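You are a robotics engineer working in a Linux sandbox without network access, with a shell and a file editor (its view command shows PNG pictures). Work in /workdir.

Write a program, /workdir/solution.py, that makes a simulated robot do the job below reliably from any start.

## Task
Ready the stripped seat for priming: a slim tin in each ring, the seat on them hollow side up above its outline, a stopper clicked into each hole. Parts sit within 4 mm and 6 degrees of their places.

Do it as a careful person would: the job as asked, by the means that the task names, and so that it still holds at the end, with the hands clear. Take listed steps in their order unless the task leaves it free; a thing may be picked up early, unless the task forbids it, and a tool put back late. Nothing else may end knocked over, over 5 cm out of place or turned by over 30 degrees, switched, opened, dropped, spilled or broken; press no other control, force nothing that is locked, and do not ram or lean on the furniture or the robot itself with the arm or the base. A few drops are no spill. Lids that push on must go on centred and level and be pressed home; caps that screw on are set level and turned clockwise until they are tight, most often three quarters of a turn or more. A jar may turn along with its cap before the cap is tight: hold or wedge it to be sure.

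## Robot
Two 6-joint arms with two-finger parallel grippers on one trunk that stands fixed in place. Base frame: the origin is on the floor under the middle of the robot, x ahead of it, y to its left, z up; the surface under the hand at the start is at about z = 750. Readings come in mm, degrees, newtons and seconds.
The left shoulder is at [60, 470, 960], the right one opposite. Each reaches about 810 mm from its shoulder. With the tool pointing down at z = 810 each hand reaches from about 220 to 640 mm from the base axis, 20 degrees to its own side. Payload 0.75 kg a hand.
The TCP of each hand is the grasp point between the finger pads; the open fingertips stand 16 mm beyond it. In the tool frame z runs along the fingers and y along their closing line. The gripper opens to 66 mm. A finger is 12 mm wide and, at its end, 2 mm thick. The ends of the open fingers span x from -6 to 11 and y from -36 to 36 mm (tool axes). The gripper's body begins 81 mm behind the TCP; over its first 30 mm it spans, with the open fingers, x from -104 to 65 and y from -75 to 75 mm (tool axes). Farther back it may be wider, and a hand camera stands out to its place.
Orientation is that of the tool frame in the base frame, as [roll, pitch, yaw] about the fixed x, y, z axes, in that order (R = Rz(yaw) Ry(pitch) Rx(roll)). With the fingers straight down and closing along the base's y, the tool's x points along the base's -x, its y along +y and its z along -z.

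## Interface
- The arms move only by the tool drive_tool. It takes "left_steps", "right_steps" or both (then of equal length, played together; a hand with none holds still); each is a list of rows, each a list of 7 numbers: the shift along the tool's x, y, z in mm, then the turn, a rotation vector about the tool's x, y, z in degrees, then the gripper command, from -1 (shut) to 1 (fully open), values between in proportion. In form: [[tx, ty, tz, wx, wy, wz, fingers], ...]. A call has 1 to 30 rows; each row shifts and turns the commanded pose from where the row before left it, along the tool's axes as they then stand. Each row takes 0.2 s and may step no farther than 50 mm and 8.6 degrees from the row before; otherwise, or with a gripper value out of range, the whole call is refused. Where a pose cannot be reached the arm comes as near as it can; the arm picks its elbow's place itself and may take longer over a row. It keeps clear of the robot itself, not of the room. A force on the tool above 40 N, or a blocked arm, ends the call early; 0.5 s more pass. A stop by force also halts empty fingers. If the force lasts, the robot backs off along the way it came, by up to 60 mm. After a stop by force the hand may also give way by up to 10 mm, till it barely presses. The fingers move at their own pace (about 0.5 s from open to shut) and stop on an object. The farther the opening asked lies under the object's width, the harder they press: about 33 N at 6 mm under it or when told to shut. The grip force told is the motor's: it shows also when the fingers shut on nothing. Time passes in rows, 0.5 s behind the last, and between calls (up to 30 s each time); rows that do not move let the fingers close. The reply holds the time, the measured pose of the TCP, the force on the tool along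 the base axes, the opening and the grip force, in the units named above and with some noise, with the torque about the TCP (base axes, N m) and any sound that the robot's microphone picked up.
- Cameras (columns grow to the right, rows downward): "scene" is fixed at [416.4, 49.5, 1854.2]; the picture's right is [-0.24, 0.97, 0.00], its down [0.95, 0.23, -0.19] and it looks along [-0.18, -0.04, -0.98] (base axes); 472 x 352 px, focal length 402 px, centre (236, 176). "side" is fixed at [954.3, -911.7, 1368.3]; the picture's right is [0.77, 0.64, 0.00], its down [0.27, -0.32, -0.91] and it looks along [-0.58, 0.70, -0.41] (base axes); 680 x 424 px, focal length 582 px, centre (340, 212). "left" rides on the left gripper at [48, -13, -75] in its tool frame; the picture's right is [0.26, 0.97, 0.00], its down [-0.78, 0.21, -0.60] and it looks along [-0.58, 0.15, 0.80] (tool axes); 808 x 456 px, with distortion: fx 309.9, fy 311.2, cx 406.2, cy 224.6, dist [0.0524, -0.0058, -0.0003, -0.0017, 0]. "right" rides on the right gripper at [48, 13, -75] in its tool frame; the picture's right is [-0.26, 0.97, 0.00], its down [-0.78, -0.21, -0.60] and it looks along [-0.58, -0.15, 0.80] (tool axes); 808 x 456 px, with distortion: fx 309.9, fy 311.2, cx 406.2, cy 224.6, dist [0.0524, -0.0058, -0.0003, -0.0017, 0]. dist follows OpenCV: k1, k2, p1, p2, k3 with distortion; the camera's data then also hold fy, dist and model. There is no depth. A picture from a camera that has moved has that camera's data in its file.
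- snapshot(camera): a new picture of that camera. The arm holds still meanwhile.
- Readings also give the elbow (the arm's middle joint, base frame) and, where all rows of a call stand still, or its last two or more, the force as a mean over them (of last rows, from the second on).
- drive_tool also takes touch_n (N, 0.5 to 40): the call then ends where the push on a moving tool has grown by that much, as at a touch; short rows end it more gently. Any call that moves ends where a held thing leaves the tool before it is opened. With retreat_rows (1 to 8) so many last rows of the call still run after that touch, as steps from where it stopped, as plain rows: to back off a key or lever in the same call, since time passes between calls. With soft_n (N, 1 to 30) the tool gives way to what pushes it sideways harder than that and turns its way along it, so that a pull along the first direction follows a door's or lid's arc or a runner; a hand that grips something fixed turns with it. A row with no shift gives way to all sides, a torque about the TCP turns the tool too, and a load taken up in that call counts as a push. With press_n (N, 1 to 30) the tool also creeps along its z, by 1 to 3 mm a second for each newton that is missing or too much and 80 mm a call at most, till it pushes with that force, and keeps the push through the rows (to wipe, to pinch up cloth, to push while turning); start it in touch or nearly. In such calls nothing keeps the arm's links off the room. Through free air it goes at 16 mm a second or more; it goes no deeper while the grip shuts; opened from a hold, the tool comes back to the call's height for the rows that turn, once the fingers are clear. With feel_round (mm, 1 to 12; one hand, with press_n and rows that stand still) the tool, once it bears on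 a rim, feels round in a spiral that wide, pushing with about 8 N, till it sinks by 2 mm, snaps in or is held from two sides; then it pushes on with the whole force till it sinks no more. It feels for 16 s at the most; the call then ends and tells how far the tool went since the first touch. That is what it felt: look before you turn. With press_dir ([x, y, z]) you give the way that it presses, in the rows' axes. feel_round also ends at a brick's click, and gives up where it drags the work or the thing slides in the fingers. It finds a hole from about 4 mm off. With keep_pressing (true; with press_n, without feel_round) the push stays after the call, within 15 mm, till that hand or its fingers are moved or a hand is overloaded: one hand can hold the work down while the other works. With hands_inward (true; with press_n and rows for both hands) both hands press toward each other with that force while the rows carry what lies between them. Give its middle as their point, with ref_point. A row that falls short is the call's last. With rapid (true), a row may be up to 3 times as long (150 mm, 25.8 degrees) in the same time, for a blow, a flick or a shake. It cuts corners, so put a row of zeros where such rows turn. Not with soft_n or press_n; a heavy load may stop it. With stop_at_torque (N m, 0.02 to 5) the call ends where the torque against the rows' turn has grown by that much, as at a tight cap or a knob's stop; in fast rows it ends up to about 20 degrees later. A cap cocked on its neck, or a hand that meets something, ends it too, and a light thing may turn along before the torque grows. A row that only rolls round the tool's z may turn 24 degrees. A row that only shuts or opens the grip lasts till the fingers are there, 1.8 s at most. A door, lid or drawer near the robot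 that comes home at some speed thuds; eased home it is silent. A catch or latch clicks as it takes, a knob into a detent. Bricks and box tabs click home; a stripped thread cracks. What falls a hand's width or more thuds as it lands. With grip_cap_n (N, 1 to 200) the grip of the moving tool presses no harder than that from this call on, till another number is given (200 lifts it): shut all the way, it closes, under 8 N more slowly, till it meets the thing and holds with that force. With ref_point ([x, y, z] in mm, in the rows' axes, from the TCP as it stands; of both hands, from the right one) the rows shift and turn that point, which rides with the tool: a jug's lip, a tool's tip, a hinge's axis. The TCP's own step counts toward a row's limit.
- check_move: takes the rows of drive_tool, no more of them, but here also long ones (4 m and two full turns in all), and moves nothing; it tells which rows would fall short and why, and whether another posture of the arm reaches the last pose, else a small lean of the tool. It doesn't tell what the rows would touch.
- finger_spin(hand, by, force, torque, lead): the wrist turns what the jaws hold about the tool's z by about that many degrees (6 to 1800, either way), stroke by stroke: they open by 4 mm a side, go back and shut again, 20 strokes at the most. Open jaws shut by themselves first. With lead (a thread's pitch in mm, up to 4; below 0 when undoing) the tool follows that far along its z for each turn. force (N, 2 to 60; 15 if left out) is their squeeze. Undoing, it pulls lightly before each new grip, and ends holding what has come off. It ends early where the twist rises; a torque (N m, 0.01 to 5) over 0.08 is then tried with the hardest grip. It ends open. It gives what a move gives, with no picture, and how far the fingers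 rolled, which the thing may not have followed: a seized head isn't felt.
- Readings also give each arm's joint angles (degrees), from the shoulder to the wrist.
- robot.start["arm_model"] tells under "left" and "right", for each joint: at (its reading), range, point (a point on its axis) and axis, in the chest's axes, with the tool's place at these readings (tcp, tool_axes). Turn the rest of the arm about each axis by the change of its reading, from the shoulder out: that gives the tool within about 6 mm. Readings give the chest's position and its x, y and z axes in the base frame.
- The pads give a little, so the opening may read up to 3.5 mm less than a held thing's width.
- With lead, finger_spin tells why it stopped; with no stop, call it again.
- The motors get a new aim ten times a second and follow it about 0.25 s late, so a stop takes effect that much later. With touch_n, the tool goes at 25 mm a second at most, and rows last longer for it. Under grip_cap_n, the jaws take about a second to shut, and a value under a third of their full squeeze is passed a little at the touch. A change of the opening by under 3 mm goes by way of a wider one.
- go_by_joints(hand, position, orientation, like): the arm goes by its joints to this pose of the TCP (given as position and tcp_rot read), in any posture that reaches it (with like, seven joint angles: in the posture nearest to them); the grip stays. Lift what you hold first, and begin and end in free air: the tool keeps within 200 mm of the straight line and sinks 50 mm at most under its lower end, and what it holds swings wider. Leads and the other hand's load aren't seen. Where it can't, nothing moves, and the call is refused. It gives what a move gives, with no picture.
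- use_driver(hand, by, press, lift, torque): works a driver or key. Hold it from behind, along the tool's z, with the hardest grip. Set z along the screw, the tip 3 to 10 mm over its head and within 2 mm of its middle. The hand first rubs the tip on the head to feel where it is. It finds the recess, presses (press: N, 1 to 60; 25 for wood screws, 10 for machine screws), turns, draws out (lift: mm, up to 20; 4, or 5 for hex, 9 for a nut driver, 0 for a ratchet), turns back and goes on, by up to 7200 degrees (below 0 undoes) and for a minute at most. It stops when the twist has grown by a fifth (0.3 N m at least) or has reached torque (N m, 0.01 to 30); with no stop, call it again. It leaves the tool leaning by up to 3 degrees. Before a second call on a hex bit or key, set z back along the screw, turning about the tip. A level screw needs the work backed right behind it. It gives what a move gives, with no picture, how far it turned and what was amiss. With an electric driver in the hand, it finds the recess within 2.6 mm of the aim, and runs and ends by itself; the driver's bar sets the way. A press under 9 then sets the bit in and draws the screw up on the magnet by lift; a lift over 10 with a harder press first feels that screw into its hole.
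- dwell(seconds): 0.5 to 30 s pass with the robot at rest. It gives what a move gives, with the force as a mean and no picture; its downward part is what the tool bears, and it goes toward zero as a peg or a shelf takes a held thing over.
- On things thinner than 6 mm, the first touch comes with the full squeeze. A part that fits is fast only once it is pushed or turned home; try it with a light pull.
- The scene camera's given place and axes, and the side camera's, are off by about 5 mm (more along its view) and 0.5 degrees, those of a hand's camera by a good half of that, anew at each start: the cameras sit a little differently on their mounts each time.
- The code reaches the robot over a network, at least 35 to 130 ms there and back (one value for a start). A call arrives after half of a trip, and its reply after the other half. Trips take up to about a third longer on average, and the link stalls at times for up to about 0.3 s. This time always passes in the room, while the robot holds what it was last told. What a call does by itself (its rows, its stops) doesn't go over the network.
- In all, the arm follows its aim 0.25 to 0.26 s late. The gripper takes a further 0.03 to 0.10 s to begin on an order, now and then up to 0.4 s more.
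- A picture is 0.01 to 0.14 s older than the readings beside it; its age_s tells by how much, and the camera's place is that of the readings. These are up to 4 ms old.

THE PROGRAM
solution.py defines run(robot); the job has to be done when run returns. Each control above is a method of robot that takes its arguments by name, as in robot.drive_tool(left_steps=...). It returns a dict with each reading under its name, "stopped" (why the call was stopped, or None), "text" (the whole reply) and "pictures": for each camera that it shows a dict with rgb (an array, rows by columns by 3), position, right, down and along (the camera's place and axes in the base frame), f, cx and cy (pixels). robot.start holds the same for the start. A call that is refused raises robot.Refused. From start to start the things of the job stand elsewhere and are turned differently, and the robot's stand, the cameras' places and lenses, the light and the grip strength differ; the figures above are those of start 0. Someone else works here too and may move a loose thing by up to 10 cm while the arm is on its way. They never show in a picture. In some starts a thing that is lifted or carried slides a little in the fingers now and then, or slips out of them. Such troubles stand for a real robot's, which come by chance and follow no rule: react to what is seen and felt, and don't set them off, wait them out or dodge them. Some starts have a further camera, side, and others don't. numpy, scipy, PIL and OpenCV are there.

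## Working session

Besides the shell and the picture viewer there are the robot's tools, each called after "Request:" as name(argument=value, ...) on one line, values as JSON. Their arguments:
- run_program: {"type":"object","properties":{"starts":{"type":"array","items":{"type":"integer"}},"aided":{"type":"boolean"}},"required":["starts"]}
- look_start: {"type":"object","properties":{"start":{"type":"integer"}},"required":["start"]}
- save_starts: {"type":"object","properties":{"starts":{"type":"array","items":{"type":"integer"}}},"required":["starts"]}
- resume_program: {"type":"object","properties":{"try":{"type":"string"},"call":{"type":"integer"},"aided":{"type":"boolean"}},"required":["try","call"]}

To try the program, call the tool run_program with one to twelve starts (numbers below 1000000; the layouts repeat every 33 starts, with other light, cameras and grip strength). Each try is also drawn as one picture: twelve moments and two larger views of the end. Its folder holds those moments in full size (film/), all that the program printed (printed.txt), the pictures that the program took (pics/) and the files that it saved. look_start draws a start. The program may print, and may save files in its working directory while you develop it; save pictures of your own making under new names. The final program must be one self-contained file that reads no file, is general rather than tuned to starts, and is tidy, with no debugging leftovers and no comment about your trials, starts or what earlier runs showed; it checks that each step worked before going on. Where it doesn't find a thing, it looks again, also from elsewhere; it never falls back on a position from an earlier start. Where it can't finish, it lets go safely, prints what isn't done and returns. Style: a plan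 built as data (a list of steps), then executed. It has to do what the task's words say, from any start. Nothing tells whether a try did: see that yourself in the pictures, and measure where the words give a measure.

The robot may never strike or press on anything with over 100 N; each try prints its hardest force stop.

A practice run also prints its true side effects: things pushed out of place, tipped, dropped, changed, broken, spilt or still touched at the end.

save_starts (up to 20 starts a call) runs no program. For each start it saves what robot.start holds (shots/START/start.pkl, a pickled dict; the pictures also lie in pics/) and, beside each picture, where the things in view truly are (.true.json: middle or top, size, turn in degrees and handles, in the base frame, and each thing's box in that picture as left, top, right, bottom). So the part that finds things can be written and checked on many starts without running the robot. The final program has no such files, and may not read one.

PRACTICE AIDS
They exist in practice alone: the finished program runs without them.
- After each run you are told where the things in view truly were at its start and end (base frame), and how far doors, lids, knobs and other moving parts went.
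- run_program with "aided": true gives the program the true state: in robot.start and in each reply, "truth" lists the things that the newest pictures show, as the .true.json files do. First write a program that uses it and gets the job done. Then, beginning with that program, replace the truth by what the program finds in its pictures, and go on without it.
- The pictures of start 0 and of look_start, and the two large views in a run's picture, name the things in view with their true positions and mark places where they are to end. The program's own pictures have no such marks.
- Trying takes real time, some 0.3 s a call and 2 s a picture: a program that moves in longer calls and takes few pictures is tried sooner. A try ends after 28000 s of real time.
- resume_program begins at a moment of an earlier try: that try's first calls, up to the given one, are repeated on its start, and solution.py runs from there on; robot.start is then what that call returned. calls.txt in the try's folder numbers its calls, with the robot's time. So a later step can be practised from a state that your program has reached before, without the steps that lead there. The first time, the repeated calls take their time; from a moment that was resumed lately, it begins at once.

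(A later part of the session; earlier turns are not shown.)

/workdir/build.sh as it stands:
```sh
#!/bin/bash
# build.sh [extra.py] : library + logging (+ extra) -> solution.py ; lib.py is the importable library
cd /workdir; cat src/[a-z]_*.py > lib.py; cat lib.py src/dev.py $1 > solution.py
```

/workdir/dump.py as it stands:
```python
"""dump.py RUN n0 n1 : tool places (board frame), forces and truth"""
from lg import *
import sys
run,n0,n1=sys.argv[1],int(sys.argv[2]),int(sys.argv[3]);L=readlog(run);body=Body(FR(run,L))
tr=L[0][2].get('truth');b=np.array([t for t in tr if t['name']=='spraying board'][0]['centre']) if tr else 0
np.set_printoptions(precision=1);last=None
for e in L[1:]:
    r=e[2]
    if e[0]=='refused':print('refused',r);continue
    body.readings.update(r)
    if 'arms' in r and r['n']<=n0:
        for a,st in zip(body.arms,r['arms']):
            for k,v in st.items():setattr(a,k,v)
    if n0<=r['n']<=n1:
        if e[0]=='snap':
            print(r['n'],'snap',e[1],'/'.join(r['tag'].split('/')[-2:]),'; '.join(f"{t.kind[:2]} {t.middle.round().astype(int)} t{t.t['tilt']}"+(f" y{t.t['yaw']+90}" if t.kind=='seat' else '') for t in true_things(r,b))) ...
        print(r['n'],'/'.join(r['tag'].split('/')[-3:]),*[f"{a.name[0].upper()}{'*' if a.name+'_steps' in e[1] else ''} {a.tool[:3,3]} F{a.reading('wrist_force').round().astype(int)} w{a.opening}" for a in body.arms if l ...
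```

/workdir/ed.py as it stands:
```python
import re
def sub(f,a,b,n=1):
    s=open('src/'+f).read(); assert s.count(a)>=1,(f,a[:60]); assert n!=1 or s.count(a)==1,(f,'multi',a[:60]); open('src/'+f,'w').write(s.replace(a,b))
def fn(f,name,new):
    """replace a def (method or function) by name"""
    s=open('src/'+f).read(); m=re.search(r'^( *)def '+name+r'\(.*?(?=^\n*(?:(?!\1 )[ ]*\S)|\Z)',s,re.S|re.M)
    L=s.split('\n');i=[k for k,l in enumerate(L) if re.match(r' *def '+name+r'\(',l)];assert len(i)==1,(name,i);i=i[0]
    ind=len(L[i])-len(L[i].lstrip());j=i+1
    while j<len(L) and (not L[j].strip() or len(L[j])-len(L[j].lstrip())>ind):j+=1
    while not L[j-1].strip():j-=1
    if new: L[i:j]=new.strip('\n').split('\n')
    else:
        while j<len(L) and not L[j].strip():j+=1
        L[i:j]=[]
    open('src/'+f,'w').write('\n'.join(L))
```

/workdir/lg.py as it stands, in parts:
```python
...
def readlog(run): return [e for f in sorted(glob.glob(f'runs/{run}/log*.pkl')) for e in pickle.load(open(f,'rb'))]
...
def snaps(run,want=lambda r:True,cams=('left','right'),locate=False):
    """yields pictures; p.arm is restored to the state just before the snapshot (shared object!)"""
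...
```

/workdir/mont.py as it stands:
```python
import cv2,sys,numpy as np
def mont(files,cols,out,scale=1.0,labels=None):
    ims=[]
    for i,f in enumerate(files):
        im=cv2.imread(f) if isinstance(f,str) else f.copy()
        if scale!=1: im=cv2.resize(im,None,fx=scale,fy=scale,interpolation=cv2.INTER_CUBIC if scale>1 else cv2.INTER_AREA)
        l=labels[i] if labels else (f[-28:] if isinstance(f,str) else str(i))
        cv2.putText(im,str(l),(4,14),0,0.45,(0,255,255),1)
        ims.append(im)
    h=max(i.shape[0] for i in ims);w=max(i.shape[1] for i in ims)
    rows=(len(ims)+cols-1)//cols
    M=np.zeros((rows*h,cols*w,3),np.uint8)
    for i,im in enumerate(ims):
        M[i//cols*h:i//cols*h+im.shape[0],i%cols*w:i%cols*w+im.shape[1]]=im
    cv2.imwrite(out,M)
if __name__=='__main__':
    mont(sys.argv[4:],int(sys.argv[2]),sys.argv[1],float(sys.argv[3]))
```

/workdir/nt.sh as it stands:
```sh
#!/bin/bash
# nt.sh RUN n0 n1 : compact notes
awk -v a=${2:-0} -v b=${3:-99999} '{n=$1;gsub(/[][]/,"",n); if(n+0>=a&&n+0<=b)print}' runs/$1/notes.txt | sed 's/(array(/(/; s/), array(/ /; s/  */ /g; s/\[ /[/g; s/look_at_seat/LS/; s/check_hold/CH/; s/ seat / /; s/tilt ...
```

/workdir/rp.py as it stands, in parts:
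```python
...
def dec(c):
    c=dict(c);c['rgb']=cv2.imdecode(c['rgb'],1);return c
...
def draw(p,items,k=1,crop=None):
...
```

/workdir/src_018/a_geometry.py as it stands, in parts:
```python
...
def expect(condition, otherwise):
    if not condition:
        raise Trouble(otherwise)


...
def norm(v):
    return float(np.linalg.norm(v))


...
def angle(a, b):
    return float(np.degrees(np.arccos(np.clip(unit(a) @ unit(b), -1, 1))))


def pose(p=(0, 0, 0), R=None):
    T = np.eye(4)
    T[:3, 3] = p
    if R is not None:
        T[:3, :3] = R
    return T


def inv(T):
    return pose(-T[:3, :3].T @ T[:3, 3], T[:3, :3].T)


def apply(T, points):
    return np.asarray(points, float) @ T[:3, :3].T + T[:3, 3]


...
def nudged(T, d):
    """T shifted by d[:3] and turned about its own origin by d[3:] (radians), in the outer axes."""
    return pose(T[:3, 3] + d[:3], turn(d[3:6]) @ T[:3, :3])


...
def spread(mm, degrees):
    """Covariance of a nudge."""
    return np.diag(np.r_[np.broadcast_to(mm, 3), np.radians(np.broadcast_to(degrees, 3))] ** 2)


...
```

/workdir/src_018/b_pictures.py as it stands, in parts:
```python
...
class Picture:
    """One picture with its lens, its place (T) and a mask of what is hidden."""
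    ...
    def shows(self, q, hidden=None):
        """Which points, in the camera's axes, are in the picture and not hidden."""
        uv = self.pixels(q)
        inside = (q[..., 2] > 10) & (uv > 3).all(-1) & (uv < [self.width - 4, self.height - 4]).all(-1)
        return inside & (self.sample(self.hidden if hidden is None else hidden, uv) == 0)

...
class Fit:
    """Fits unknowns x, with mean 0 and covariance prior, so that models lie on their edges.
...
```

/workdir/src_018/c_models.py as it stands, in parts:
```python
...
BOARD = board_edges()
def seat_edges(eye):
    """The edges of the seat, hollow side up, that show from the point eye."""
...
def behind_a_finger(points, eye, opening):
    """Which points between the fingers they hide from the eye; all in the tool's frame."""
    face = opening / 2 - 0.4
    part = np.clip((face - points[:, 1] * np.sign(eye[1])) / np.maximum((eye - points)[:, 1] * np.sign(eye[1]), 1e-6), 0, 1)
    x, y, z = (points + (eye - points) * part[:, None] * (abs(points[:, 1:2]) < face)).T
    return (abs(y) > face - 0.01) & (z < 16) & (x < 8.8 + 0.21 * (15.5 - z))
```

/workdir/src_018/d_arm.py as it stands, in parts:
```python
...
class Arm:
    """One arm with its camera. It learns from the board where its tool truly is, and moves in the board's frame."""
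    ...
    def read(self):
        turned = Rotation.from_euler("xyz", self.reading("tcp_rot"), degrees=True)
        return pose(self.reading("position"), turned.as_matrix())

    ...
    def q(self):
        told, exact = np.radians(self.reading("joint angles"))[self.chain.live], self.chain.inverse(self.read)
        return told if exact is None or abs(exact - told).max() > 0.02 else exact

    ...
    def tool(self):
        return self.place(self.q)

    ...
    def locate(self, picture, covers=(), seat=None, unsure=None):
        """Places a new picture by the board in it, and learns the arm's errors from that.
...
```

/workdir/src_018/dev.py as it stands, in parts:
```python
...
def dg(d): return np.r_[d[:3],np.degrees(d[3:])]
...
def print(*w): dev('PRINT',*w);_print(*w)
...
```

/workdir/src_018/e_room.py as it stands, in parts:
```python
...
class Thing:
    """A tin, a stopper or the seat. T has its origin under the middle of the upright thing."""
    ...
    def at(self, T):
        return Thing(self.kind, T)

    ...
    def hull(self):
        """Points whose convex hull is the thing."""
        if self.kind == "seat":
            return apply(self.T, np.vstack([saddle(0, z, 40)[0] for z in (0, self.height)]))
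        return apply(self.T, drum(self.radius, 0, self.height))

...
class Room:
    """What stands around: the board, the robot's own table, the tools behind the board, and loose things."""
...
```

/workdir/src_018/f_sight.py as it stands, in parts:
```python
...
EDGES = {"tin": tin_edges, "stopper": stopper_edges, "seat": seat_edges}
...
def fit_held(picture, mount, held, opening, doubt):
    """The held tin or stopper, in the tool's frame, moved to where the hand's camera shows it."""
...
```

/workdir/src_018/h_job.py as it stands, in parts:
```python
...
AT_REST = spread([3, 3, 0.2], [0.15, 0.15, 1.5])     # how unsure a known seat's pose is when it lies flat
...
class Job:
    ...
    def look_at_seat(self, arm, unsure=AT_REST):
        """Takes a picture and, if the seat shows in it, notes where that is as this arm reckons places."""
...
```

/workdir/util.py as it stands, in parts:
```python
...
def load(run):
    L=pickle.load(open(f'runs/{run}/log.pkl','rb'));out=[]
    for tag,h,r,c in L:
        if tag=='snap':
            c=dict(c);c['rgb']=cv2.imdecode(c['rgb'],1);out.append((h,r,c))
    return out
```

```bash
cd /workdir; grep -l "HEARD pop" runs/018*/notes.txt; cat > x.py <<'E'
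from lg import *
np.set_printoptions(precision=1)
for s in (3,8,24,25):
    L=readlog(f'018_start{s}');M=np.degrees([[np.r_[a['middle'],a['friction']] for a in e[2]['arms']] for e in L if e[0]=='snap' and 'arms' in e[2]])
    for k in(0,1):print(s,k,'mid lo',M[:,k,:6].min(0),'hi',M[:,k,:6].max(0),'fric',np.median(M[:,k,6:],0).round(2).tolist())
E
python x.py; for f in $(grep -l "HEARD pop" runs/018*/notes.txt); do r=$(basename $(dirname $f)); n=$(grep "HEARD pop" $f | sed 's/\[\([0-9]*\)\].*/\1/'); echo $r; python dump.py $r $((n-4)) $((n+2)) | grep -v " snap " | cut -c1-170; done
```

```text
runs/018_start2/notes.txt
runs/018_start22/notes.txt
runs/018_start25/notes.txt
3 0 mid lo [-0.1 -0.9 -0.6 -0.7 -0.3 -0.6] hi [0.8 0.  0.3 0.5 0.4 0.9] fric [0.08, 1.15, 0.43, 0.31, 0.42, 0.31]
3 1 mid lo [-0.2 -1.1 -0.5 -0.9 -0.4 -0.2] hi [ 0.7 -0.1  0.3  0.1  0.3  0.6] fric [0.13, 1.01, 0.45, 0.18, 0.28, 0.16]
8 0 mid lo [ 0.  -1.1 -1.1 -1.1 -0.9 -0.3] hi [ 1.  -0.1  0.9 -0.1  0.5  1.1] fric [0.08, 1.38, 0.42, 0.31, 0.22, 0.14]
8 1 mid lo [-0.3 -1.1 -0.8 -1.1 -1.1 -0.8] hi [0.6 0.2 1.1 1.1 0.4 0.6] fric [0.11, 1.06, 0.43, 0.23, 0.34, 0.2]
24 0 mid lo [-0.  -1.1 -0.7 -1.1 -1.1 -0.6] hi [0.7 1.1 1.1 0.4 0.3 0.9] fric [0.08, 0.9, 0.18, 0.11, 0.28, 0.2]
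24 1 mid lo [-0.4 -1.1 -1.1 -0.8 -0.5 -1. ] hi [ 0.2 -0.   0.3  1.1  1.1  0.8] fric [0.22, 0.78, 0.41, 0.19, 0.43, 0.24]
25 0 mid lo [-0.1 -1.1 -0.3 -1.1 -1.  -0.2] hi [ 0.7  0.1  1.1 -0.4  0.1  0.9] fric [0.08, 1.13, 0.41, 0.31, 0.49, 0.36]
25 1 mid lo [-0.2 -1.1 -0.5 -0.6 -0.5 -0.5] hi [ 0.7 -0.1  0.6  0.9  0.2  0.5] fric [0.09, 1.16, 0.39, 0.19, 0.27, 0.16]
018_start2
239 click_a_stopper/push_in/settle L [-19.1 -26.2 112.6] F[ 1 -1 11] w0.1 R* [ 59.6 -27.1 123.1] F[ 9  9 -1] w11.9  
240 click_a_stopper/push_in/settle L [-19.1 -26.2 112.6] F[ 0 -1 12] w0.1 R* [ 59.4 -26.8 125. ] F[ 3  3 -2] w11.9  
241 click_a_stopper/push_in/settle L [-19.1 -26.2 112.6] F[ 2  0 12] w0.1 R* [ 60.4 -27.2 128.9] F[-3 -2 -3] w11.9  
242 click_a_stopper/push_in/slide L [-19.1 -26.3 112.6] F[ 0 -2 11] w0.1 R* [ 59.5 -26.8 121.4] F[-4 -1  3] w11.9  snap
243 click_a_stopper/release/relax L [-19.1 -26.3 112.6] F[ 1  0 12] w0.1 R* [ 60.1 -26.1 122.4] F[-8 -6 -1] w11.9  pop
244 release/open_to/open_to L [-19.2 -26.3 112.6] F[ 0  0 11] w0.1 R* [ 60.2 -26.  122.7] F[-2  0  0] w27.8  
245 click_a_stopper/release L [-19.2 -26.4 112.6] F[ 1  2 12] w0.1 R* [ 69.5 -56.4 154.6] F[12  8 -1] w27.8  
018_start22
573 click_a_stopper/push_in/settle L [ 15.7 -25.7 112.5] F[ 0  1 12] w0.0 R* [-56.8 -27.8 122.9] F[2 1 2] w12.3  
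574 click_a_stopper/push_in/settle L [ 15.7 -25.7 112.5] F[-1  0 12] w0.0 R* [-57.8 -24.8 123.2] F[ 3  7 -2] w12.3  
575 click_a_stopper/push_in/slide L [ 15.8 -25.6 112.5] F[ 0  0 12] w0.0 R* [-57.1 -24.2 118.6] F[-1  1  4] w12.3  
576 click_a_stopper/push_in L [ 16.  -25.4 112.4] F[ 0  0 12] w0.0 R* [-57.2 -23.8 117.7] F[-4 -5  7] w12.3  snap
577 click_a_stopper/release/relax L [ 16.  -25.4 112.5] F[ 0  0 13] w0.0 R* [-56.6 -23.1 120.4] F[-4 -9 -1] w12.3  pop
578 release/open_to/open_to L [ 16.  -25.4 112.5] F[-2  0 13] w0.0 R* [-56.4 -22.9 120.8] F[-2 -2  0] w28.5  
579 click_a_stopper/release L [ 16.  -25.4 112.5] F[-1  0 13] w0.0 R* [-81.8 -37.3 153.5] F[ 5  8 -3] w28.5  
018_start25
298 click_a_stopper/push_in L [ 15.7 -19.5 112.4] F[-2  2 23] w0.0 R* [-59.8 -25.9 121.8] F[ 3 -4  5] w12.0  
299 click_a_stopper/push_in L [ 15.5 -19.8 112.4] F[-1  1 18] w0.0 R* [-58.8 -25.8 120.6] F[-6 -7  8] w12.0  snap
300 click_a_stopper/release/relax L [ 15.5 -19.8 112.4] F[-2  4 21] w0.0 R* [-58.9 -25.1 121.1] F[ 2 -5 -6] w12.0  
301 release/open_to/open_to L [ 16.4 -19.4 112.2] F[-2  4 19] w0.0 R* [-60.6 -23.4 120.5] F[ 4 -3 -4] w27.7  
302 click_a_stopper/release L [ 16.1 -19.7 112.2] F[-1  0 19] w0.0 R* [-75.1 -48.2 156.4] F[ 7  5 -4] w28.0  pop
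303 click_a_stopper/stop_holding/relax L* [ 17.3 -19.8 112.5] F[ 11 -10   6] w0.0 R [-75.4 -48.4 156.3] F[ 7  5 -3] w28.0  
304 click_a_stopper/stop_holding L* [ -3.    2.6 144. ] F[ 12 -11  -1] w0.0 R [-75.9 -48.9 156.5] F[ 5  4 -3] w28.0  
```

```bash
cd /workdir
cat > pu.py <<'E'
import glob,re,sys
for f in sorted(glob.glob(f'runs/{sys.argv[1]}*/notes.txt')):
    out=[];cur=''
    for l in open(f):
        if '== a stopper is clicked' in l:out.append(cur);cur=''
        if re.match(r'\[\d+\] push',l):cur+='p'
        if '  force' in l:cur+='f'
        if 'HEARD snap' in l:cur+=''
        if 'HEARD pop' in l:cur+='!'
    print(f[5:-10],' '.join(x for x in out+[cur] if x),'|',sum('PRINT Not' in l for l in open(f)))
E
python pu.py 018; n=$(grep "nose hole clock" runs/018_start15/notes.txt | head -1 | sed 's/\[\([0-9]*\)\].*/\1/'); ./nt.sh 018_start15 $n $((n+62)) | grep -v "LS right" | cut -c1-135
```

```text
018_start11 p pfffpf p | 0
018_start15 pf pfpf pfffpfffpfffpfffpfffpfffpfffpfffpfffpfff | 1
018_start2 p! pfffpfffpf pfp | 1
018_start21 pfffp pfffpfffpfffpfffpfff p | 1
018_start22 pfffpfffpfffpfffpfffp pf! p | 1
018_start24  | 8
018_start25 pf pfpff! p | 0
018_start27 pf pfpff pfp | 0
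018_start29 pf pf p | 0
018_start3 p pf p | 0
018_start7 p pfpfp p | 0
018_start8 pf pfffpfffpfffpfffpfffpfff pfp | 1
[300] == a st is clicked into the nose hole clock 482.30
[304] inspect right st [-106.2 -233.9 13.1] | err [0.8 0.1 0.1] tilt 0
[318] CH right [3.8 -0.3 15.7] axis [34.9 1.7 -93.7] w 12.20 0.62 st [-105.5 -233.5 50. ] tilt 33 | err [0.5 -1.5 -6. ] tilt 1
[320] CH right [3.7 -0.5 16.1] axis [33.8 3. -94.1] w 12.20 0.60 st [-3.3 -206.4 146.5] tilt 1 | err [-3.3 -0.4 -4.5] tilt 33
[323] LS left [-0.1 -83.8 100. ] yaw -1.6 | err [-0.1 1.2 -0. ] yaw -2.0 ([0, 127] [0., 69.]))
[329] CH right [0.7 -1.3 24.8] axis [36.7 5.7 -92.9] w 12.20 0.62 st [-3.9 -205.3 136.5] tilt 2 | err [-3.9 -0.3 -13.5] tilt 33
[331] CH right [0.8 -1.4 25.1] axis [35.7 5.5 -93.2] w 12.20 0.58 st [-3. -205.3 120.7] tilt 1 | err [-4. -0.3 -13.3] tilt 34
[333] push 0 0 [-0.1 -0.3 8.1] [-0. -0.5 -3.3] 
[334] force 5 [-2.1 -2. -4.1] 
[335] force 10 [0.3 -1. -4.6] 
[336] force 16 [1.2 -0.9 -4.7] 
[339] CH right [-2. -1.7 32.4] axis [38.6 5.3 -92.1] w 12.20 0.58 st [-3.1 -205.3 112.3] tilt 2 | err [-4.1 0.7 -21.7] tilt 33
[341] push 0 0 [-0.3 0.2 7.4] [-0.1 0.5 -2.3] 
[342] force 5 [-0.9 -0.9 -5. ] 
[343] force 10 [-1.1 -1.3 -5.2] 
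[344] force 16 [-1. -2.1 -5. ] 
[347] CH right [-1.8 -1.8 31.4] axis [38. 4. -92.4] w 12.20 0.63 st [-3.6 -205.9 120.9] tilt 1 | err [-4.6 0.1 -21.1] tilt 35
[349] push 1.50 0 [1.4 -0.6 8. ] [0.5 -1. -3.1] 
[350] force 5 [1. -1.3 -2.6] 
[351] force 10 [1.5 -1.5 -2.5] 
[352] force 16 [2.1 -2.2 -2.7] 
[355] CH right [-2.3 -2. 32.5] axis [38.2 3.4 -92.4] w 12.20 0.58 st [-1.8 -207.6 118.6] | err [-4.8 -0.6 -21.4] tilt 34
[361] push -1.50 0 [-1.2 -0.2 8.4] [-2.3 -0.1 -0.8] 
[362] force 5 [-2.6 -1. -6.8] 
```

```bash
cd /workdir; cat > pv.py <<'E'
"""pv.py RUN k: k-th insertion"""
import re,sys
L=open(f'runs/{sys.argv[1]}/notes.txt').read().split('== a stopper is clicked');L=[x for x in L if '] push' in x][int(sys.argv[2])]
o=''
for l in L.split('\n'):
    l=re.sub(r' +',' ',l).replace('[ ','[').replace(' ]',']')
    m=re.match(r'\[(\d+)\] check_hold (\w)\w+ (\[.*?\]) axis (\[.*?\]) w (\S+) (\S+) .*err (\[.*?\]) tilt (\d+)',l)
    if m:o+=f'\n{m[1]} {m[2]} {m[3]} ax{m[4].split()[0][1:]} s{m[6]} E{m[7]} t{m[8]}'+se;se=''
    m=re.match(r'\[(\d+)\] look_at_seat.*err (\[.*?\]) tilt (\d+).*yaw \S+ (.*)',l)
    if m:se=f' S{m[2]}'+(' none' if 'None' in m[4] else '')
    if 'inspect' in l:se=''
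    m=re.match(r'\[\d+\] push \S+ \S+ (\[.*?\]) (\[.*?\]) ?(\w*)',l)
    if m:o+=f' P{m[2]}{m[3]}'
    m=re.match(r'\[\d+\] force 16 (\[.*?\]) ?(\w*)',l)
    if m:o+=f' F{m[1]}{m[2]}'
print(sys.argv[1:],o)
E
python pv.py 018_start22 0; python pv.py 018_start8 1; python pv.py 018_start21 1; python pv.py 018_start2 1
```

```text
['018_start22', '0'] 
439 r [6.5 0.1 9.6] ax-74.9 s0.77 E[-6.9 -1.2 -0.3] t1
441 r [6.3 0.1 10.6] ax-76.8 s0.65 E[-1.8 -2. 0.2] t2 S[-2.1 -1.2 -0.]
449 r [5.8 -0.2 11.7] ax-74.3 s0.69 E[0.4 -0.1 -0.6] t2 S[-1.7 -0.3 -0.]
451 r [5.4 -0.4 12.8] ax-74.4 s0.73 E[1. 0.3 -0.9] t1 S[-2.1 -0.8 -0.] P[1.1 0.5 2.4] F[0.8 0.4 2.1]
466 r [5.4 -0.5 12.9] ax-74.9 s0.70 E[0.5 0.6 -1.2] t1 S[-2.2 -0.7 -0.] P[-1.2 0.6 2.3] F[-0.2 0.7 2.]
481 r [5.3 -0.4 13.1] ax-74.7 s0.71 E[1.2 0.3 -1.1] t1 S[-3.2 -0.8 -0.] P[2.2 2.3 1.9] F[0.6 0.8 1.9]
491 r [5.4 -0.4 12.9] ax-74.5 s0.71 E[0.6 1.1 -0.7] t1 S[-2.6 -0.9 -0.] P[-1.6 -0.7 2.6] F[-0.7 -0.2 2.]
506 r [5.5 -0.5 13.1] ax-75.2 s0.68 E[0.5 0.6 -1.8] t2 S[-2.5 -0.8 -0.] P[0. 1.3 2.2] F[-0.2 1. 1.9]
520 r [6.8 -0.1 9.4] ax-73.9 s0.67 E[-1.2 -2.7 -0.1] t1 S[-2.5 -0.8 -0.] P[1. 0.6 0.1]snap
['018_start8', '1'] 
347 r [4.8 0.1 8.9] ax-77.2 s0.77 E[-0.2 2.2 -0.1] t1
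349 r [4.8 0.1 9.1] ax-75.8 s0.78 E[0.4 0.4 0.4] t1 S[0.3 1.1 -0.]
356 r [4.8 0.1 9.4] ax-76.4 s0.76 E[-0.2 0.5 0.1] t2 S[-1. 0.7 -0.]
358 r [4.9 0.1 9.] ax-76.1 s0.79 E[0.2 0.7 -1.6] t2 S[-2.8 -1.7 0.] P[1.6 -1. 2.3] F[1.6 -0.8 1.1]
370 r [4.9 0.1 9.] ax-75.9 s0.82 E[-0.1 0.4 -0.9] t2 S[-2.9 -2.8 0.] P[1. -0.6 2.1] F[1.1 -0.7 1.9]
385 r [4.9 0.1 8.9] ax-76.1 s0.79 E[-0.1 0.2 -2.1] t2 S[-3.4 -2.2 0.] P[1.9 1. 2.3] F[1.9 0.5 2.]
400 r [4.9 0.1 8.9] ax-75.8 s0.73 E[-0. 0.7 -1.8] t1 S[-3.1 -1.3 0.] P[0.4 -1.4 2.9] F[-0. -2.2 2.7]
409 r [4.9 0.2 9.] ax-75.8 s0.82 E[0.1 0.4 -1.9] t2 S[-3.2 -2.1 0.] P[1.2 -0.7 2.2] F[2. 0.7 1.8]
424 r [4.9 0.2 8.7] ax-75.3 s0.76 E[-0.9 0.6 -1.3] t2 S[-3.7 -1.9 0.] P[1.2 2.7 1.6] F[-0. -0.6 -1.5]snap
['018_start21', '1'] 
291 r [6.2 0. 9.9] ax-72.4 s0.84 E[-0.7 0.3 -0.7] t1
293 r [6.5 0. 9.8] ax-72.1 s0.76 E[-0.7 -0.5 0.5] t0 S[-1. 0.5 -0.]
302 r [6.6 -0.1 10.] ax-73.4 s0.85 E[0.2 -0.2 0.3] t0 S[-0.1 0.4 -0.]
304 r [6.3 0. 10.5] ax-72.8 s0.83 E[1.3 0.3 -0.5] t1 S[-1.2 -1. 0.] P[0.7 -0.4 2.3] F[1. 0.2 1.5]
319 r [6.4 0.1 10.3] ax-73.2 s0.79 E[0.7 0.5 -1.4] t0 S[-1.6 -0.6 0.] P[0.6 1. 2.3] F[0.6 0.9 1.4]
334 r [6.6 0.1 9.6] ax-71.8 s0.80 E[-0.3 -0.2 -1.1] t1 S[-2.8 -0.9 0.] P[3.4 0.2 2.7] F[3.7 0.9 2.1]
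345 r [6.4 0.1 10.2] ax-72. s0.78 E[0.4 -0.4 -1.8] t0 S[-2.4 -0.7 0.] P[-1.3 0. 2.3] F[-1.2 0.3 1.9]
360 r [6.5 0.1 9.7] ax-71.3 s0.78 E[-0.1 -0.2 -1.9] t0 S[-2.5 -0.8 0.] P[1. 0. 2.2] F[0.8 0.3 -1.6]snap
['018_start2', '1'] 
263 r [4.9 -0. 11.5] ax-66.3 s0.80 E[0.2 1.1 -1.2] t1
265 r [5. -0. 11.7] ax-66.4 s0.83 E[0.5 -0.6 0.3] t0 S[-1.3 0.4 -0.]
273 r [5. 0. 11.8] ax-65.6 s0.85 E[0.6 0.2 -0.3] t0 S[-0.1 0.7 -0.]
275 r [5.2 0. 11.2] ax-65.7 s0.82 E[0.6 0.4 -1.5] t1 S[-2.1 -0.8 0.] P[-0.4 2.3 1.5] F[-0.5 1.3 1.]
283 r [5.1 0. 11.6] ax-66.3 s0.82 E[1. 0.4 -1.9] t0 S[-2.2 -1.4 0.] P[-0.1 0.2 1.7] F[0.9 1.3 1.1]
291 r [5.1 0.1 11.4] ax-66.3 s0.84 E[-0. 0.2 -1.7] t0 S[-2.6 -1.3 0.] P[2.5 1.4 -1.2]
```

```bash
cd /workdir; cat > x.py <<'E'
from lg import *
class J(Job):
    def __init__(s,p):
        s.body=p.body;s.arms=p.body.arms;s.room=Room(p.arm.base,p.things);s.seat=[t for t in p.things if t.kind=='seat'][0]
ims=[]
for run,ns in (('018_start8',(349,356,358,385)),('018_start22',(441,466))):
  for p in snaps(run,lambda r:r['n'] in ns):
    j=J(p);q=j.look_at_seat(p.arm,AT_REST/4);tr=[t for t in p.true if t.kind=='seat'][0]
    e=seat_edges(apply(inv(j.seat.T),q.T[:3,3]));e=e[q.shows(apply(inv(q.T)@j.seat.T,e.points))]
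    print(p.n,q.fit.found,q.fit.share,dg(q.fit.x[:6]),dg(q.fit.x[6:]))
    ims.append(draw(q,[(apply(j.seat.T,e.points),(0,255,0)),(BOARD.points[q.shows(apply(inv(q.T),BOARD.points))],(255,0,255))],1.3)[:330,130:900])
mont(ims,2,'v/a.png')
E
python x.py
```

```text
349 [ 0 93] [0.   0.58] [ 0.02 -0.03  0.43  0.05  0.2   0.01] [-0.09  0.13 -0.01 -0.01 -0.03 -0.19]
356 [ 0 75] [0.   0.45] [-0.15  0.18  0.24 -0.05 -0.06  0.04] [ 0.55 -0.73 -0.    0.01  0.01 -0.41]
358 [ 0 74] [0.   0.48] [ 0.42  0.59 -1.35  0.32  0.2   0.09] [-1.79 -2.36  0.02 -0.02 -0.01  0.08]
385 [ 1 73] [0.17 0.46] [ 0.11 -0.05 -1.06  0.27  0.21  0.01] [-0.51 -0.4   0.02 -0.03 -0.02  0.08]
441 [  0 113] [0.   0.68] [-0.46 -0.12  0.04 -0.01  0.05 -0.04] [ 1.81  0.44 -0.   -0.   -0.    0.24]
466 [ 0 93] [0.   0.67] [ 0.04 -0.    0.49  0.01  0.02  0.01] [-0.16  0.05 -0.01 -0.01  0.   -0.15]
```

View /workdir/v/a.png

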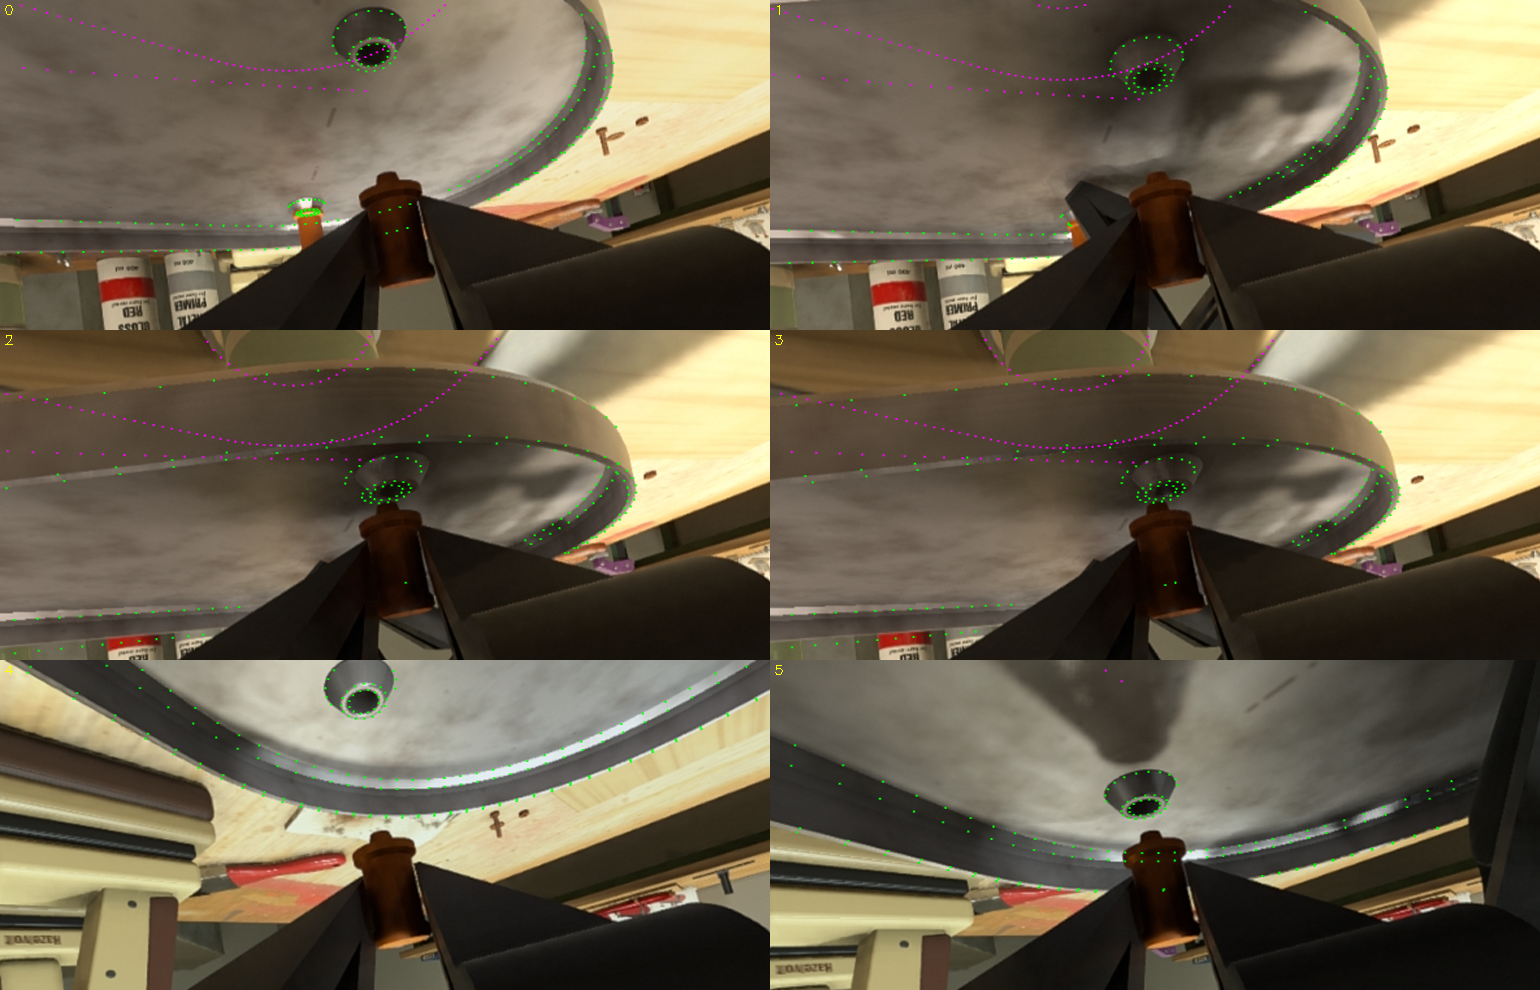

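```bash
cd /workdir
cat > hd.py <<'E'
"""collects held pictures -> held_<prefix>.pkl"""
from lg import *
import sys,os
out=[]
for d in sorted(glob.glob(f'runs/{sys.argv[1]}*')):
  run=d[5:];L=readlog(run);S=[e[2] for e in L if e[0]=='snap' and 'arms' in e[2]];nxt={a['n']:b for a,b in zip(S,S[1:])};seq=0
  for p in snaps(run,lambda r:any(a['held'] for a in r['arms'])):
    if not p.held:continue
    a=p.arm;k=p.name=='right';first=p.tag.endswith('take');seq+=first
    if first or 'push_in' not in p.tag:
        if 'seat' not in p.tag:a.locate(p,[t.hull() for t in p.true])
    w=apply(a.tool,p.held.middle);c=[t for t in p.true if t.kind==p.held.kind]
    if not c:continue
    tr=min(c,key=lambda t:norm(t.middle-w))
    if 'arms' in nxt.get(p.n,{}) and nxt[p.n]['arms'][k]['held']:after=Thing(*nxt[p.n]['arms'][k]['held'])
    else:after=None
    c=dict(p.body.robot.c);c['rgb']=cv2.imencode('.png',c['rgb'][:330,200:660])[1];c['cx']-=200
    out.append(dict(run=run,n=p.n,seq=seq,first=first,tag=p.tag,c=c,mount=a.mount.copy(),held=p.held,after=after,opening=a.opening,tool=a.tool,mid=apply(inv(a.tool),tr.middle),tilt=tr.t['tilt']))
pickle.dump(out,open(f'held_{sys.argv[1]}.pkl','wb'));print(len(out))
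E
time python hd.py 018; cat > x.py <<'E'
from lg import *
np.set_printoptions(precision=0)
D=pickle.load(open('held_018.pkl','rb'));last=None
for d in D:
    if d['first']:base=d['held'].middle
    moved=d['mid']-base;h=d['after'] or d['held'];err=h.middle-d['mid'];te=h.at(d['tool']@h.T).tilt-d['tilt']
    key=(d['run'],d['seq'],tuple(np.round(moved/4)),tuple(np.round(err/5)))
    if (norm(moved)>3.5 or d['after'] and (norm(err)>3.5 or abs(te)>7)) and key!=last:
        last=key;print(d['run'][9:],d['n'],'F' if d['first'] else ' ',h.kind[:3],'lean %.0f'%np.degrees(np.arcsin(-d['tool'][2,0])),'w',d['opening'],'moved',moved,'world',d['tool'][:3,:3]@moved,'err',err if d['after'] else '',round(te),d['tilt'])
E
python x.py | head -50
```

```text
317
11 131 F tin lean -43 w 54.2 moved [ 0. -0. -5.] world [-1. -3.  4.] err [0. 0. 4.] 0 90
11 236 F sto lean 41 w 11.9 moved [-0. -2. -3.] world [ 1. -3.  2.] err [-1.  2.  2.] 0 1
11 331 F sto lean 0 w 12.1 moved [ 2. -1. -3.] world [-1. -2.  3.] err [-2.  1.  1.] 0 1
15 65 F sto lean -42 w 12.2 moved [ 2. -0. -3.] world [-1. -1.  4.] err [-1.  0.  2.] 0 93
15 318 F sto lean 13 w 12.2 moved [-1.  1. -1.] world [-0.  1.  1.] err [ 2. -1.  6.] 32 1
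15 329   sto lean -21 w 12.2 moved [0. 0. 0.] world [-0.  0. -0.] err [-2. -2. 14.] -31 33
15 339   sto lean -21 w 12.2 moved [-0.  0.  0.] world [ 0. -0. -0.] err [-4. -2. 22.] -31 33
15 347   sto lean -23 w 12.2 moved [-0.  1. -0.] world [0. 1. 0.] err [-4. -3. 21.] -34 35
15 355   sto lean -22 w 12.2 moved [-1.  1.  1.] world [ 0.  0. -1.] err [-4. -2. 21.] -34 34
15 367   sto lean -23 w 12.2 moved [-0.  0. -0.] world [ 0. -0.  0.] err [-5. -2. 24.] -33 34
15 376   sto lean -22 w 12.2 moved [0. 0. 0.] world [-0.  0. -0.] err [-4. -2. 20.] -33 34
15 400   sto lean -22 w 12.2 moved [-1.  0.  1.] world [ 0.  0. -1.] err [-5. -2. 23.] -33 34
15 414   sto lean -23 w 12.2 moved [0. 0. 0.] world [-0.  0. -0.] err [-7. -2. 14.] 9 35
22 219 F tin lean 41 w 55.1 moved [-4. -4.  2.] world [5. 3. 1.] err [ 4.  4. -1.] 0 1
22 221   tin lean 40 w 55.1 moved [-4. -1. -0.] world [3. 2. 3.] err [4. 1. 0.] -1 2
22 248 F tin lean 12 w 54.3 moved [-7. -1. -0.] world [6. 1. 2.] err [5. 1. 1.] 0 1
22 250   tin lean 11 w 54.4 moved [-4. -2.  6.] world [ 5.  2. -5.] err [3. 2. 1.] 0 1
22 252   tin lean 12 w 54.4 moved [-6. -2.  6.] world [ 6.  3. -5.] err  0 0
22 439 F sto lean 49 w 12.0 moved [-4. -6.  4.] world [7. 2. 0.] err [ 3.  6. -4.] 0 1
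22 555 F sto lean 45 w 12.3 moved [-7.  5.  2.] world [7. 1. 4.] err [ 6. -5. -3.] 0 1
22 602 F sto lean 12 w 12.0 moved [-9. -1.  1.] world [9. 1. 1.] err [8. 1. 0.] 0 1
22 604   sto lean 13 w 12.0 moved [-4. -0.  0.] world [4. 2. 1.] err [4. 0. 0.] -1 2
24 178 F tin lean 34 w 56.7 moved [18. -0. 28.] world [  0.  -1. -33.] err [-18.   0. -28.] 0 0
24 180   tin lean 34 w 54.3 moved [18.  0. 27.] world [  0.   0. -33.] err [-18.  -0. -27.] 0 0
24 182   tin lean 35 w 54.3 moved [20. -0. 26.] world [ -1.   1. -33.] err [-20.   0. -26.] -1 2
24 202   tin lean 35 w 53.9 moved [17.  0. 23.] world [ -1.   1. -29.] err  1 0
27 67   sto lean -0 w 12.2 moved [ 2. -1. -1.] world [-2. -2.  1.] err [-2.  1.  3.] 0 1
7 44   sto lean 34 w 12.0 moved [-2.  2. -2.] world [-2.  1.  3.] err [ 1. -2.  2.] 0 1
8 138 F tin lean 25 w 0.1 moved [15.  2. 39.] world [  2.   3. -41.] err  1 0
8 462   sto lean 12 w 11.7 moved [-0.  0.  4.] world [ 1.  0. -4.] err [ 1.  0. -2.] 2 1
8 473   sto lean 9 w 11.5 moved [ 0. -0.  7.] world [ 1.  0. -7.] err [ 0.  0. -1.] -1 3
real	0m11.872s
user	0m19.589s
sys	0m0.423s
```

```bash
cd /workdir; cat > x.py <<'E'
from lg import *
D=pickle.load(open('held_018.pkl','rb'));ims=[];R=[]
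for d in D:
    if d['opening']<6 or d['run']=='018_start15' and d['n']>320:continue
    p=Picture(dec(d['c']));h=fit_held(p,d['mount'],d['held'],d['opening'],2.5);R.append((h.kind,np.degrees(np.arcsin(-h.T[0,2])),h.share))
    if h.share<0.6 and len(ims)<12 and not(d['run'][-2:]=='24' and d['n']>180):
        p.T=d['mount'];e=EDGES[h.kind](apply(inv(h.T),p.T[:3,3]));e=e[~behind_a_finger(apply(h.T,e.points),p.T[:3,3],d['opening'])]
        k=2.6 if h.kind=='stopper' else 0.9
        im=draw(p,[(apply(h.T,e.points),(0,255,0))],k,(h.middle,380,330));cv2.putText(im,f"{d['run'][9:]} {d['n']} {h.share:.2f}",(40,20),0,.6,(0,255,255),1);ims.append(im)
for k in('stopper','tin'):
    for lo,hi in((-90,-10),(-10,6),(6,20),(20,38),(38,90)):
        s=[r[2] for r in R if r[0]==k and lo<=r[1]<hi]
        if s:print(k,lo,len(s),np.percentile(s,[0,10,50]))
mont(ims,4,'v/a.png')
E
python x.py
```

```text
stopper -90 10 [0.6  0.76 0.82]
stopper -10 48 [0.59 0.65 0.68]
stopper 6 37 [0.55 0.67 0.73]
stopper 20 22 [0.65 0.7  0.78]
stopper 38 111 [0.63 0.7  0.78]
tin -10 24 [0.65 0.7  0.77]
tin 6 12 [0.74 0.75 0.78]
tin 20 23 [0.29 0.33 0.79]
tin 38 18 [0.62 0.63 0.68]
```

View /workdir/v/a.png

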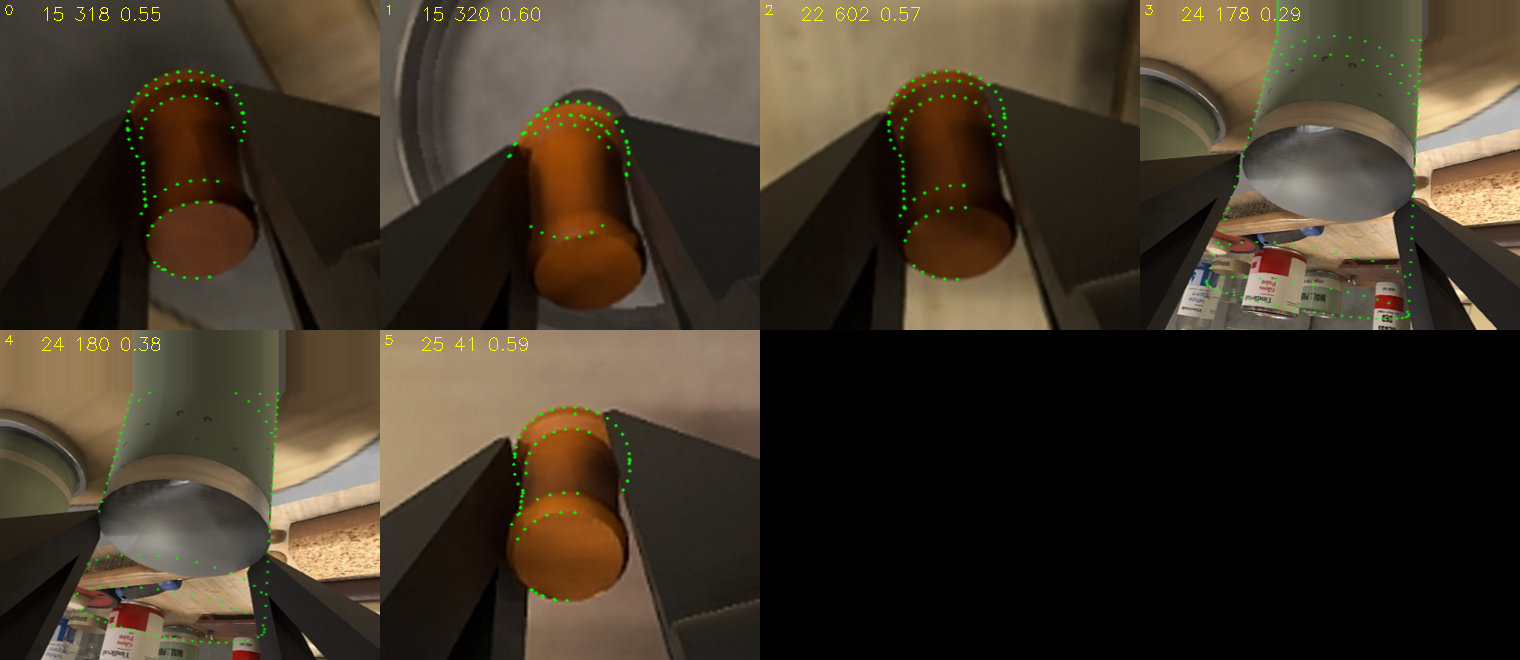

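```bash
cd /workdir; cat > e3.py <<'E'
from ed import *
fn('f_sight.py','fit_held','''
def fit_held(picture, mount, held, opening, down):
    """The held tin or stopper, in the tool's frame, moved to where the hand's camera shows it.

    It may have slid the way down or turned between the pads, but is taken to have stayed unless the picture says otherwise.
    """
    centre, doubt, best = pose(held.height / 2 * Z), 1.6 + held.height / 30, (-1, held)
    for slide, tilt in itertools.product((0, 0.13, 0.26, 0.39), (0, -14, 14, -28, 28)):
        start = nudged(held.T @ centre, np.r_[slide * held.height * down * [1, 0, 1], np.radians(tilt) * Y])

        def model(eye):
            edges = EDGES[held.kind](eye)
            return edges[~behind_a_finger(apply(start @ inv(centre), edges.points), mount[:3, 3], opening)]

        fit = Fit([(picture, model, lambda x: inv(mount) @ nudged(start, x) @ inv(centre), 0 * picture.hidden)],
                  spread([doubt, 0.4, doubt], [1, 5, 1]))
        thing = held.at(nudged(start, fit.x) @ inv(centre))
        thing.share = fit.share[0] * (fit.found[0] > 20)
        change = norm(thing.middle - held.middle) / held.height + angle(thing.T[:3, 2], held.T[:3, 2]) / 100
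        best = max(best, (fit.found[0] * fit.share[0] * np.exp(-0.7 * change), thing), key=lambda option: option[0])
        if best[1].share > 0.68:
            break
    return best[1]
''')
fn('h_job.py','check_hold','''
    def check_hold(self, arm, picture):
        """Checks that the tin or stopper is between the fingers, and measures how it sits there."""
        expect(abs(arm.opening + 1.3 - 2 * arm.held.radius) < 3.5, f"the {arm.held.kind} is not in the hand")
        seen = fit_held(picture, arm.mount, arm.held, arm.opening, -arm.tool[2, :3])
        if seen.share > 0.45:
            arm.held.T = seen.T
        arm.held.share = seen.share
''')
E
python e3.py; ./build.sh; cat > u8.py <<'E'
from lg import *
import sys,time
np.set_printoptions(precision=1)
D=pickle.load(open('held_018.pkl','rb'));rng=np.random.default_rng(int(sys.argv[1]));R=collections.defaultdict(list);t0=time.time()
for d in D[int(sys.argv[1])::4]:
    if d['opening']<6 or d['run']=='018_start15' and d['n']>=320 or d['run']=='018_start24' and 170<d['n']<210:continue
    p=Picture(dec(d['c']));down=-d['tool'][2,:3];ref=fit_held(p,d['mount'],d['held'],d['opening'],down);H=ref.height
    if norm(ref.middle-d['mid'])>3.5 and d['run']!='018_start22':print('ref off',d['run'],d['n'],ref.middle-d['mid'])
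    R[ref.kind,'tilt'].append(abs(ref.at(d['tool']@ref.T).tilt-d['tilt'])<4)
    for s,t in((0.12,0),(0.3,0),(0.05,18)):
        t*=rng.choice([-1,1]);c=pose(H/2*Z);h=fit_held(p,d['mount'],ref.at(nudged(ref.T@c,np.r_[-s*H*down*[1,0,1],np.radians(t)*Y])@inv(c)),d['opening'],down)
        ok=norm(h.foot-ref.foot)<2.5 and angle(h.T[:3,2],ref.T[:3,2])<5;R[ref.kind,s].append(ok)
        if not ok:print(d['run'][9:],d['n'],ref.kind,s,t,h.foot-ref.foot,round(angle(h.T[:3,2],ref.T[:3,2])),round(h.share,2),round(ref.share,2))
print({k:(int(sum(v)),len(v)) for k,v in R.items()},time.time()-t0)
E
(OMP_NUM_THREADS=1 python u8.py 0 & OMP_NUM_THREADS=1 python u8.py 1; wait) | cut -c1-200 | tail -50
```

```text
ref off 018_start11 131 [0.2 0.4 4.1]
22 466 stopper 0.3 0 [ 1.1  0.5 -3.7] 2 0.7 0.7
{('stopper', 'tilt'): (59, 59), ('stopper', 0.12): (59, 59), ('stopper', 0.3): (58, 59), ('stopper', 0.05): (59, 59), ('tin', 'tilt'): (16, 16), ('tin', 0.12): (16, 16), ('tin', 0.3): (16, 16), ('tin'
21 46 stopper 0.05 18 [ 2.2 -0.  -0.9] 13 0.73 0.77
22 41 stopper 0.3 0 [ 0.6  0.6 -5. ] 10 0.71 0.68
22 73 stopper 0.3 0 [ 1.1  0.4 -7.2] 6 0.74 0.79
22 612 stopper 0.3 0 [ 0.9  0.2 -3. ] 2 0.9 0.67
25 66 stopper 0.05 18 [ 0.7 -0.2  1.6] 8 0.72 0.72
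7 72 stopper 0.05 18 [ 0.5 -0.3  2.3] 9 0.76 0.85
8 77 stopper 0.3 0 [ 0.8  0.3 -3. ] 1 0.75 0.85
8 308 stopper 0.3 0 [ 1.  -0.3 -3.3] 2 0.81 0.79
{('stopper', 'tilt'): (57, 57), ('stopper', 0.12): (57, 57), ('stopper', 0.3): (52, 57), ('stopper', 0.05): (54, 57), ('tin', 'tilt'): (17, 17), ('tin', 0.12): (17, 17), ('tin', 0.3): (17, 17), ('tin'
```

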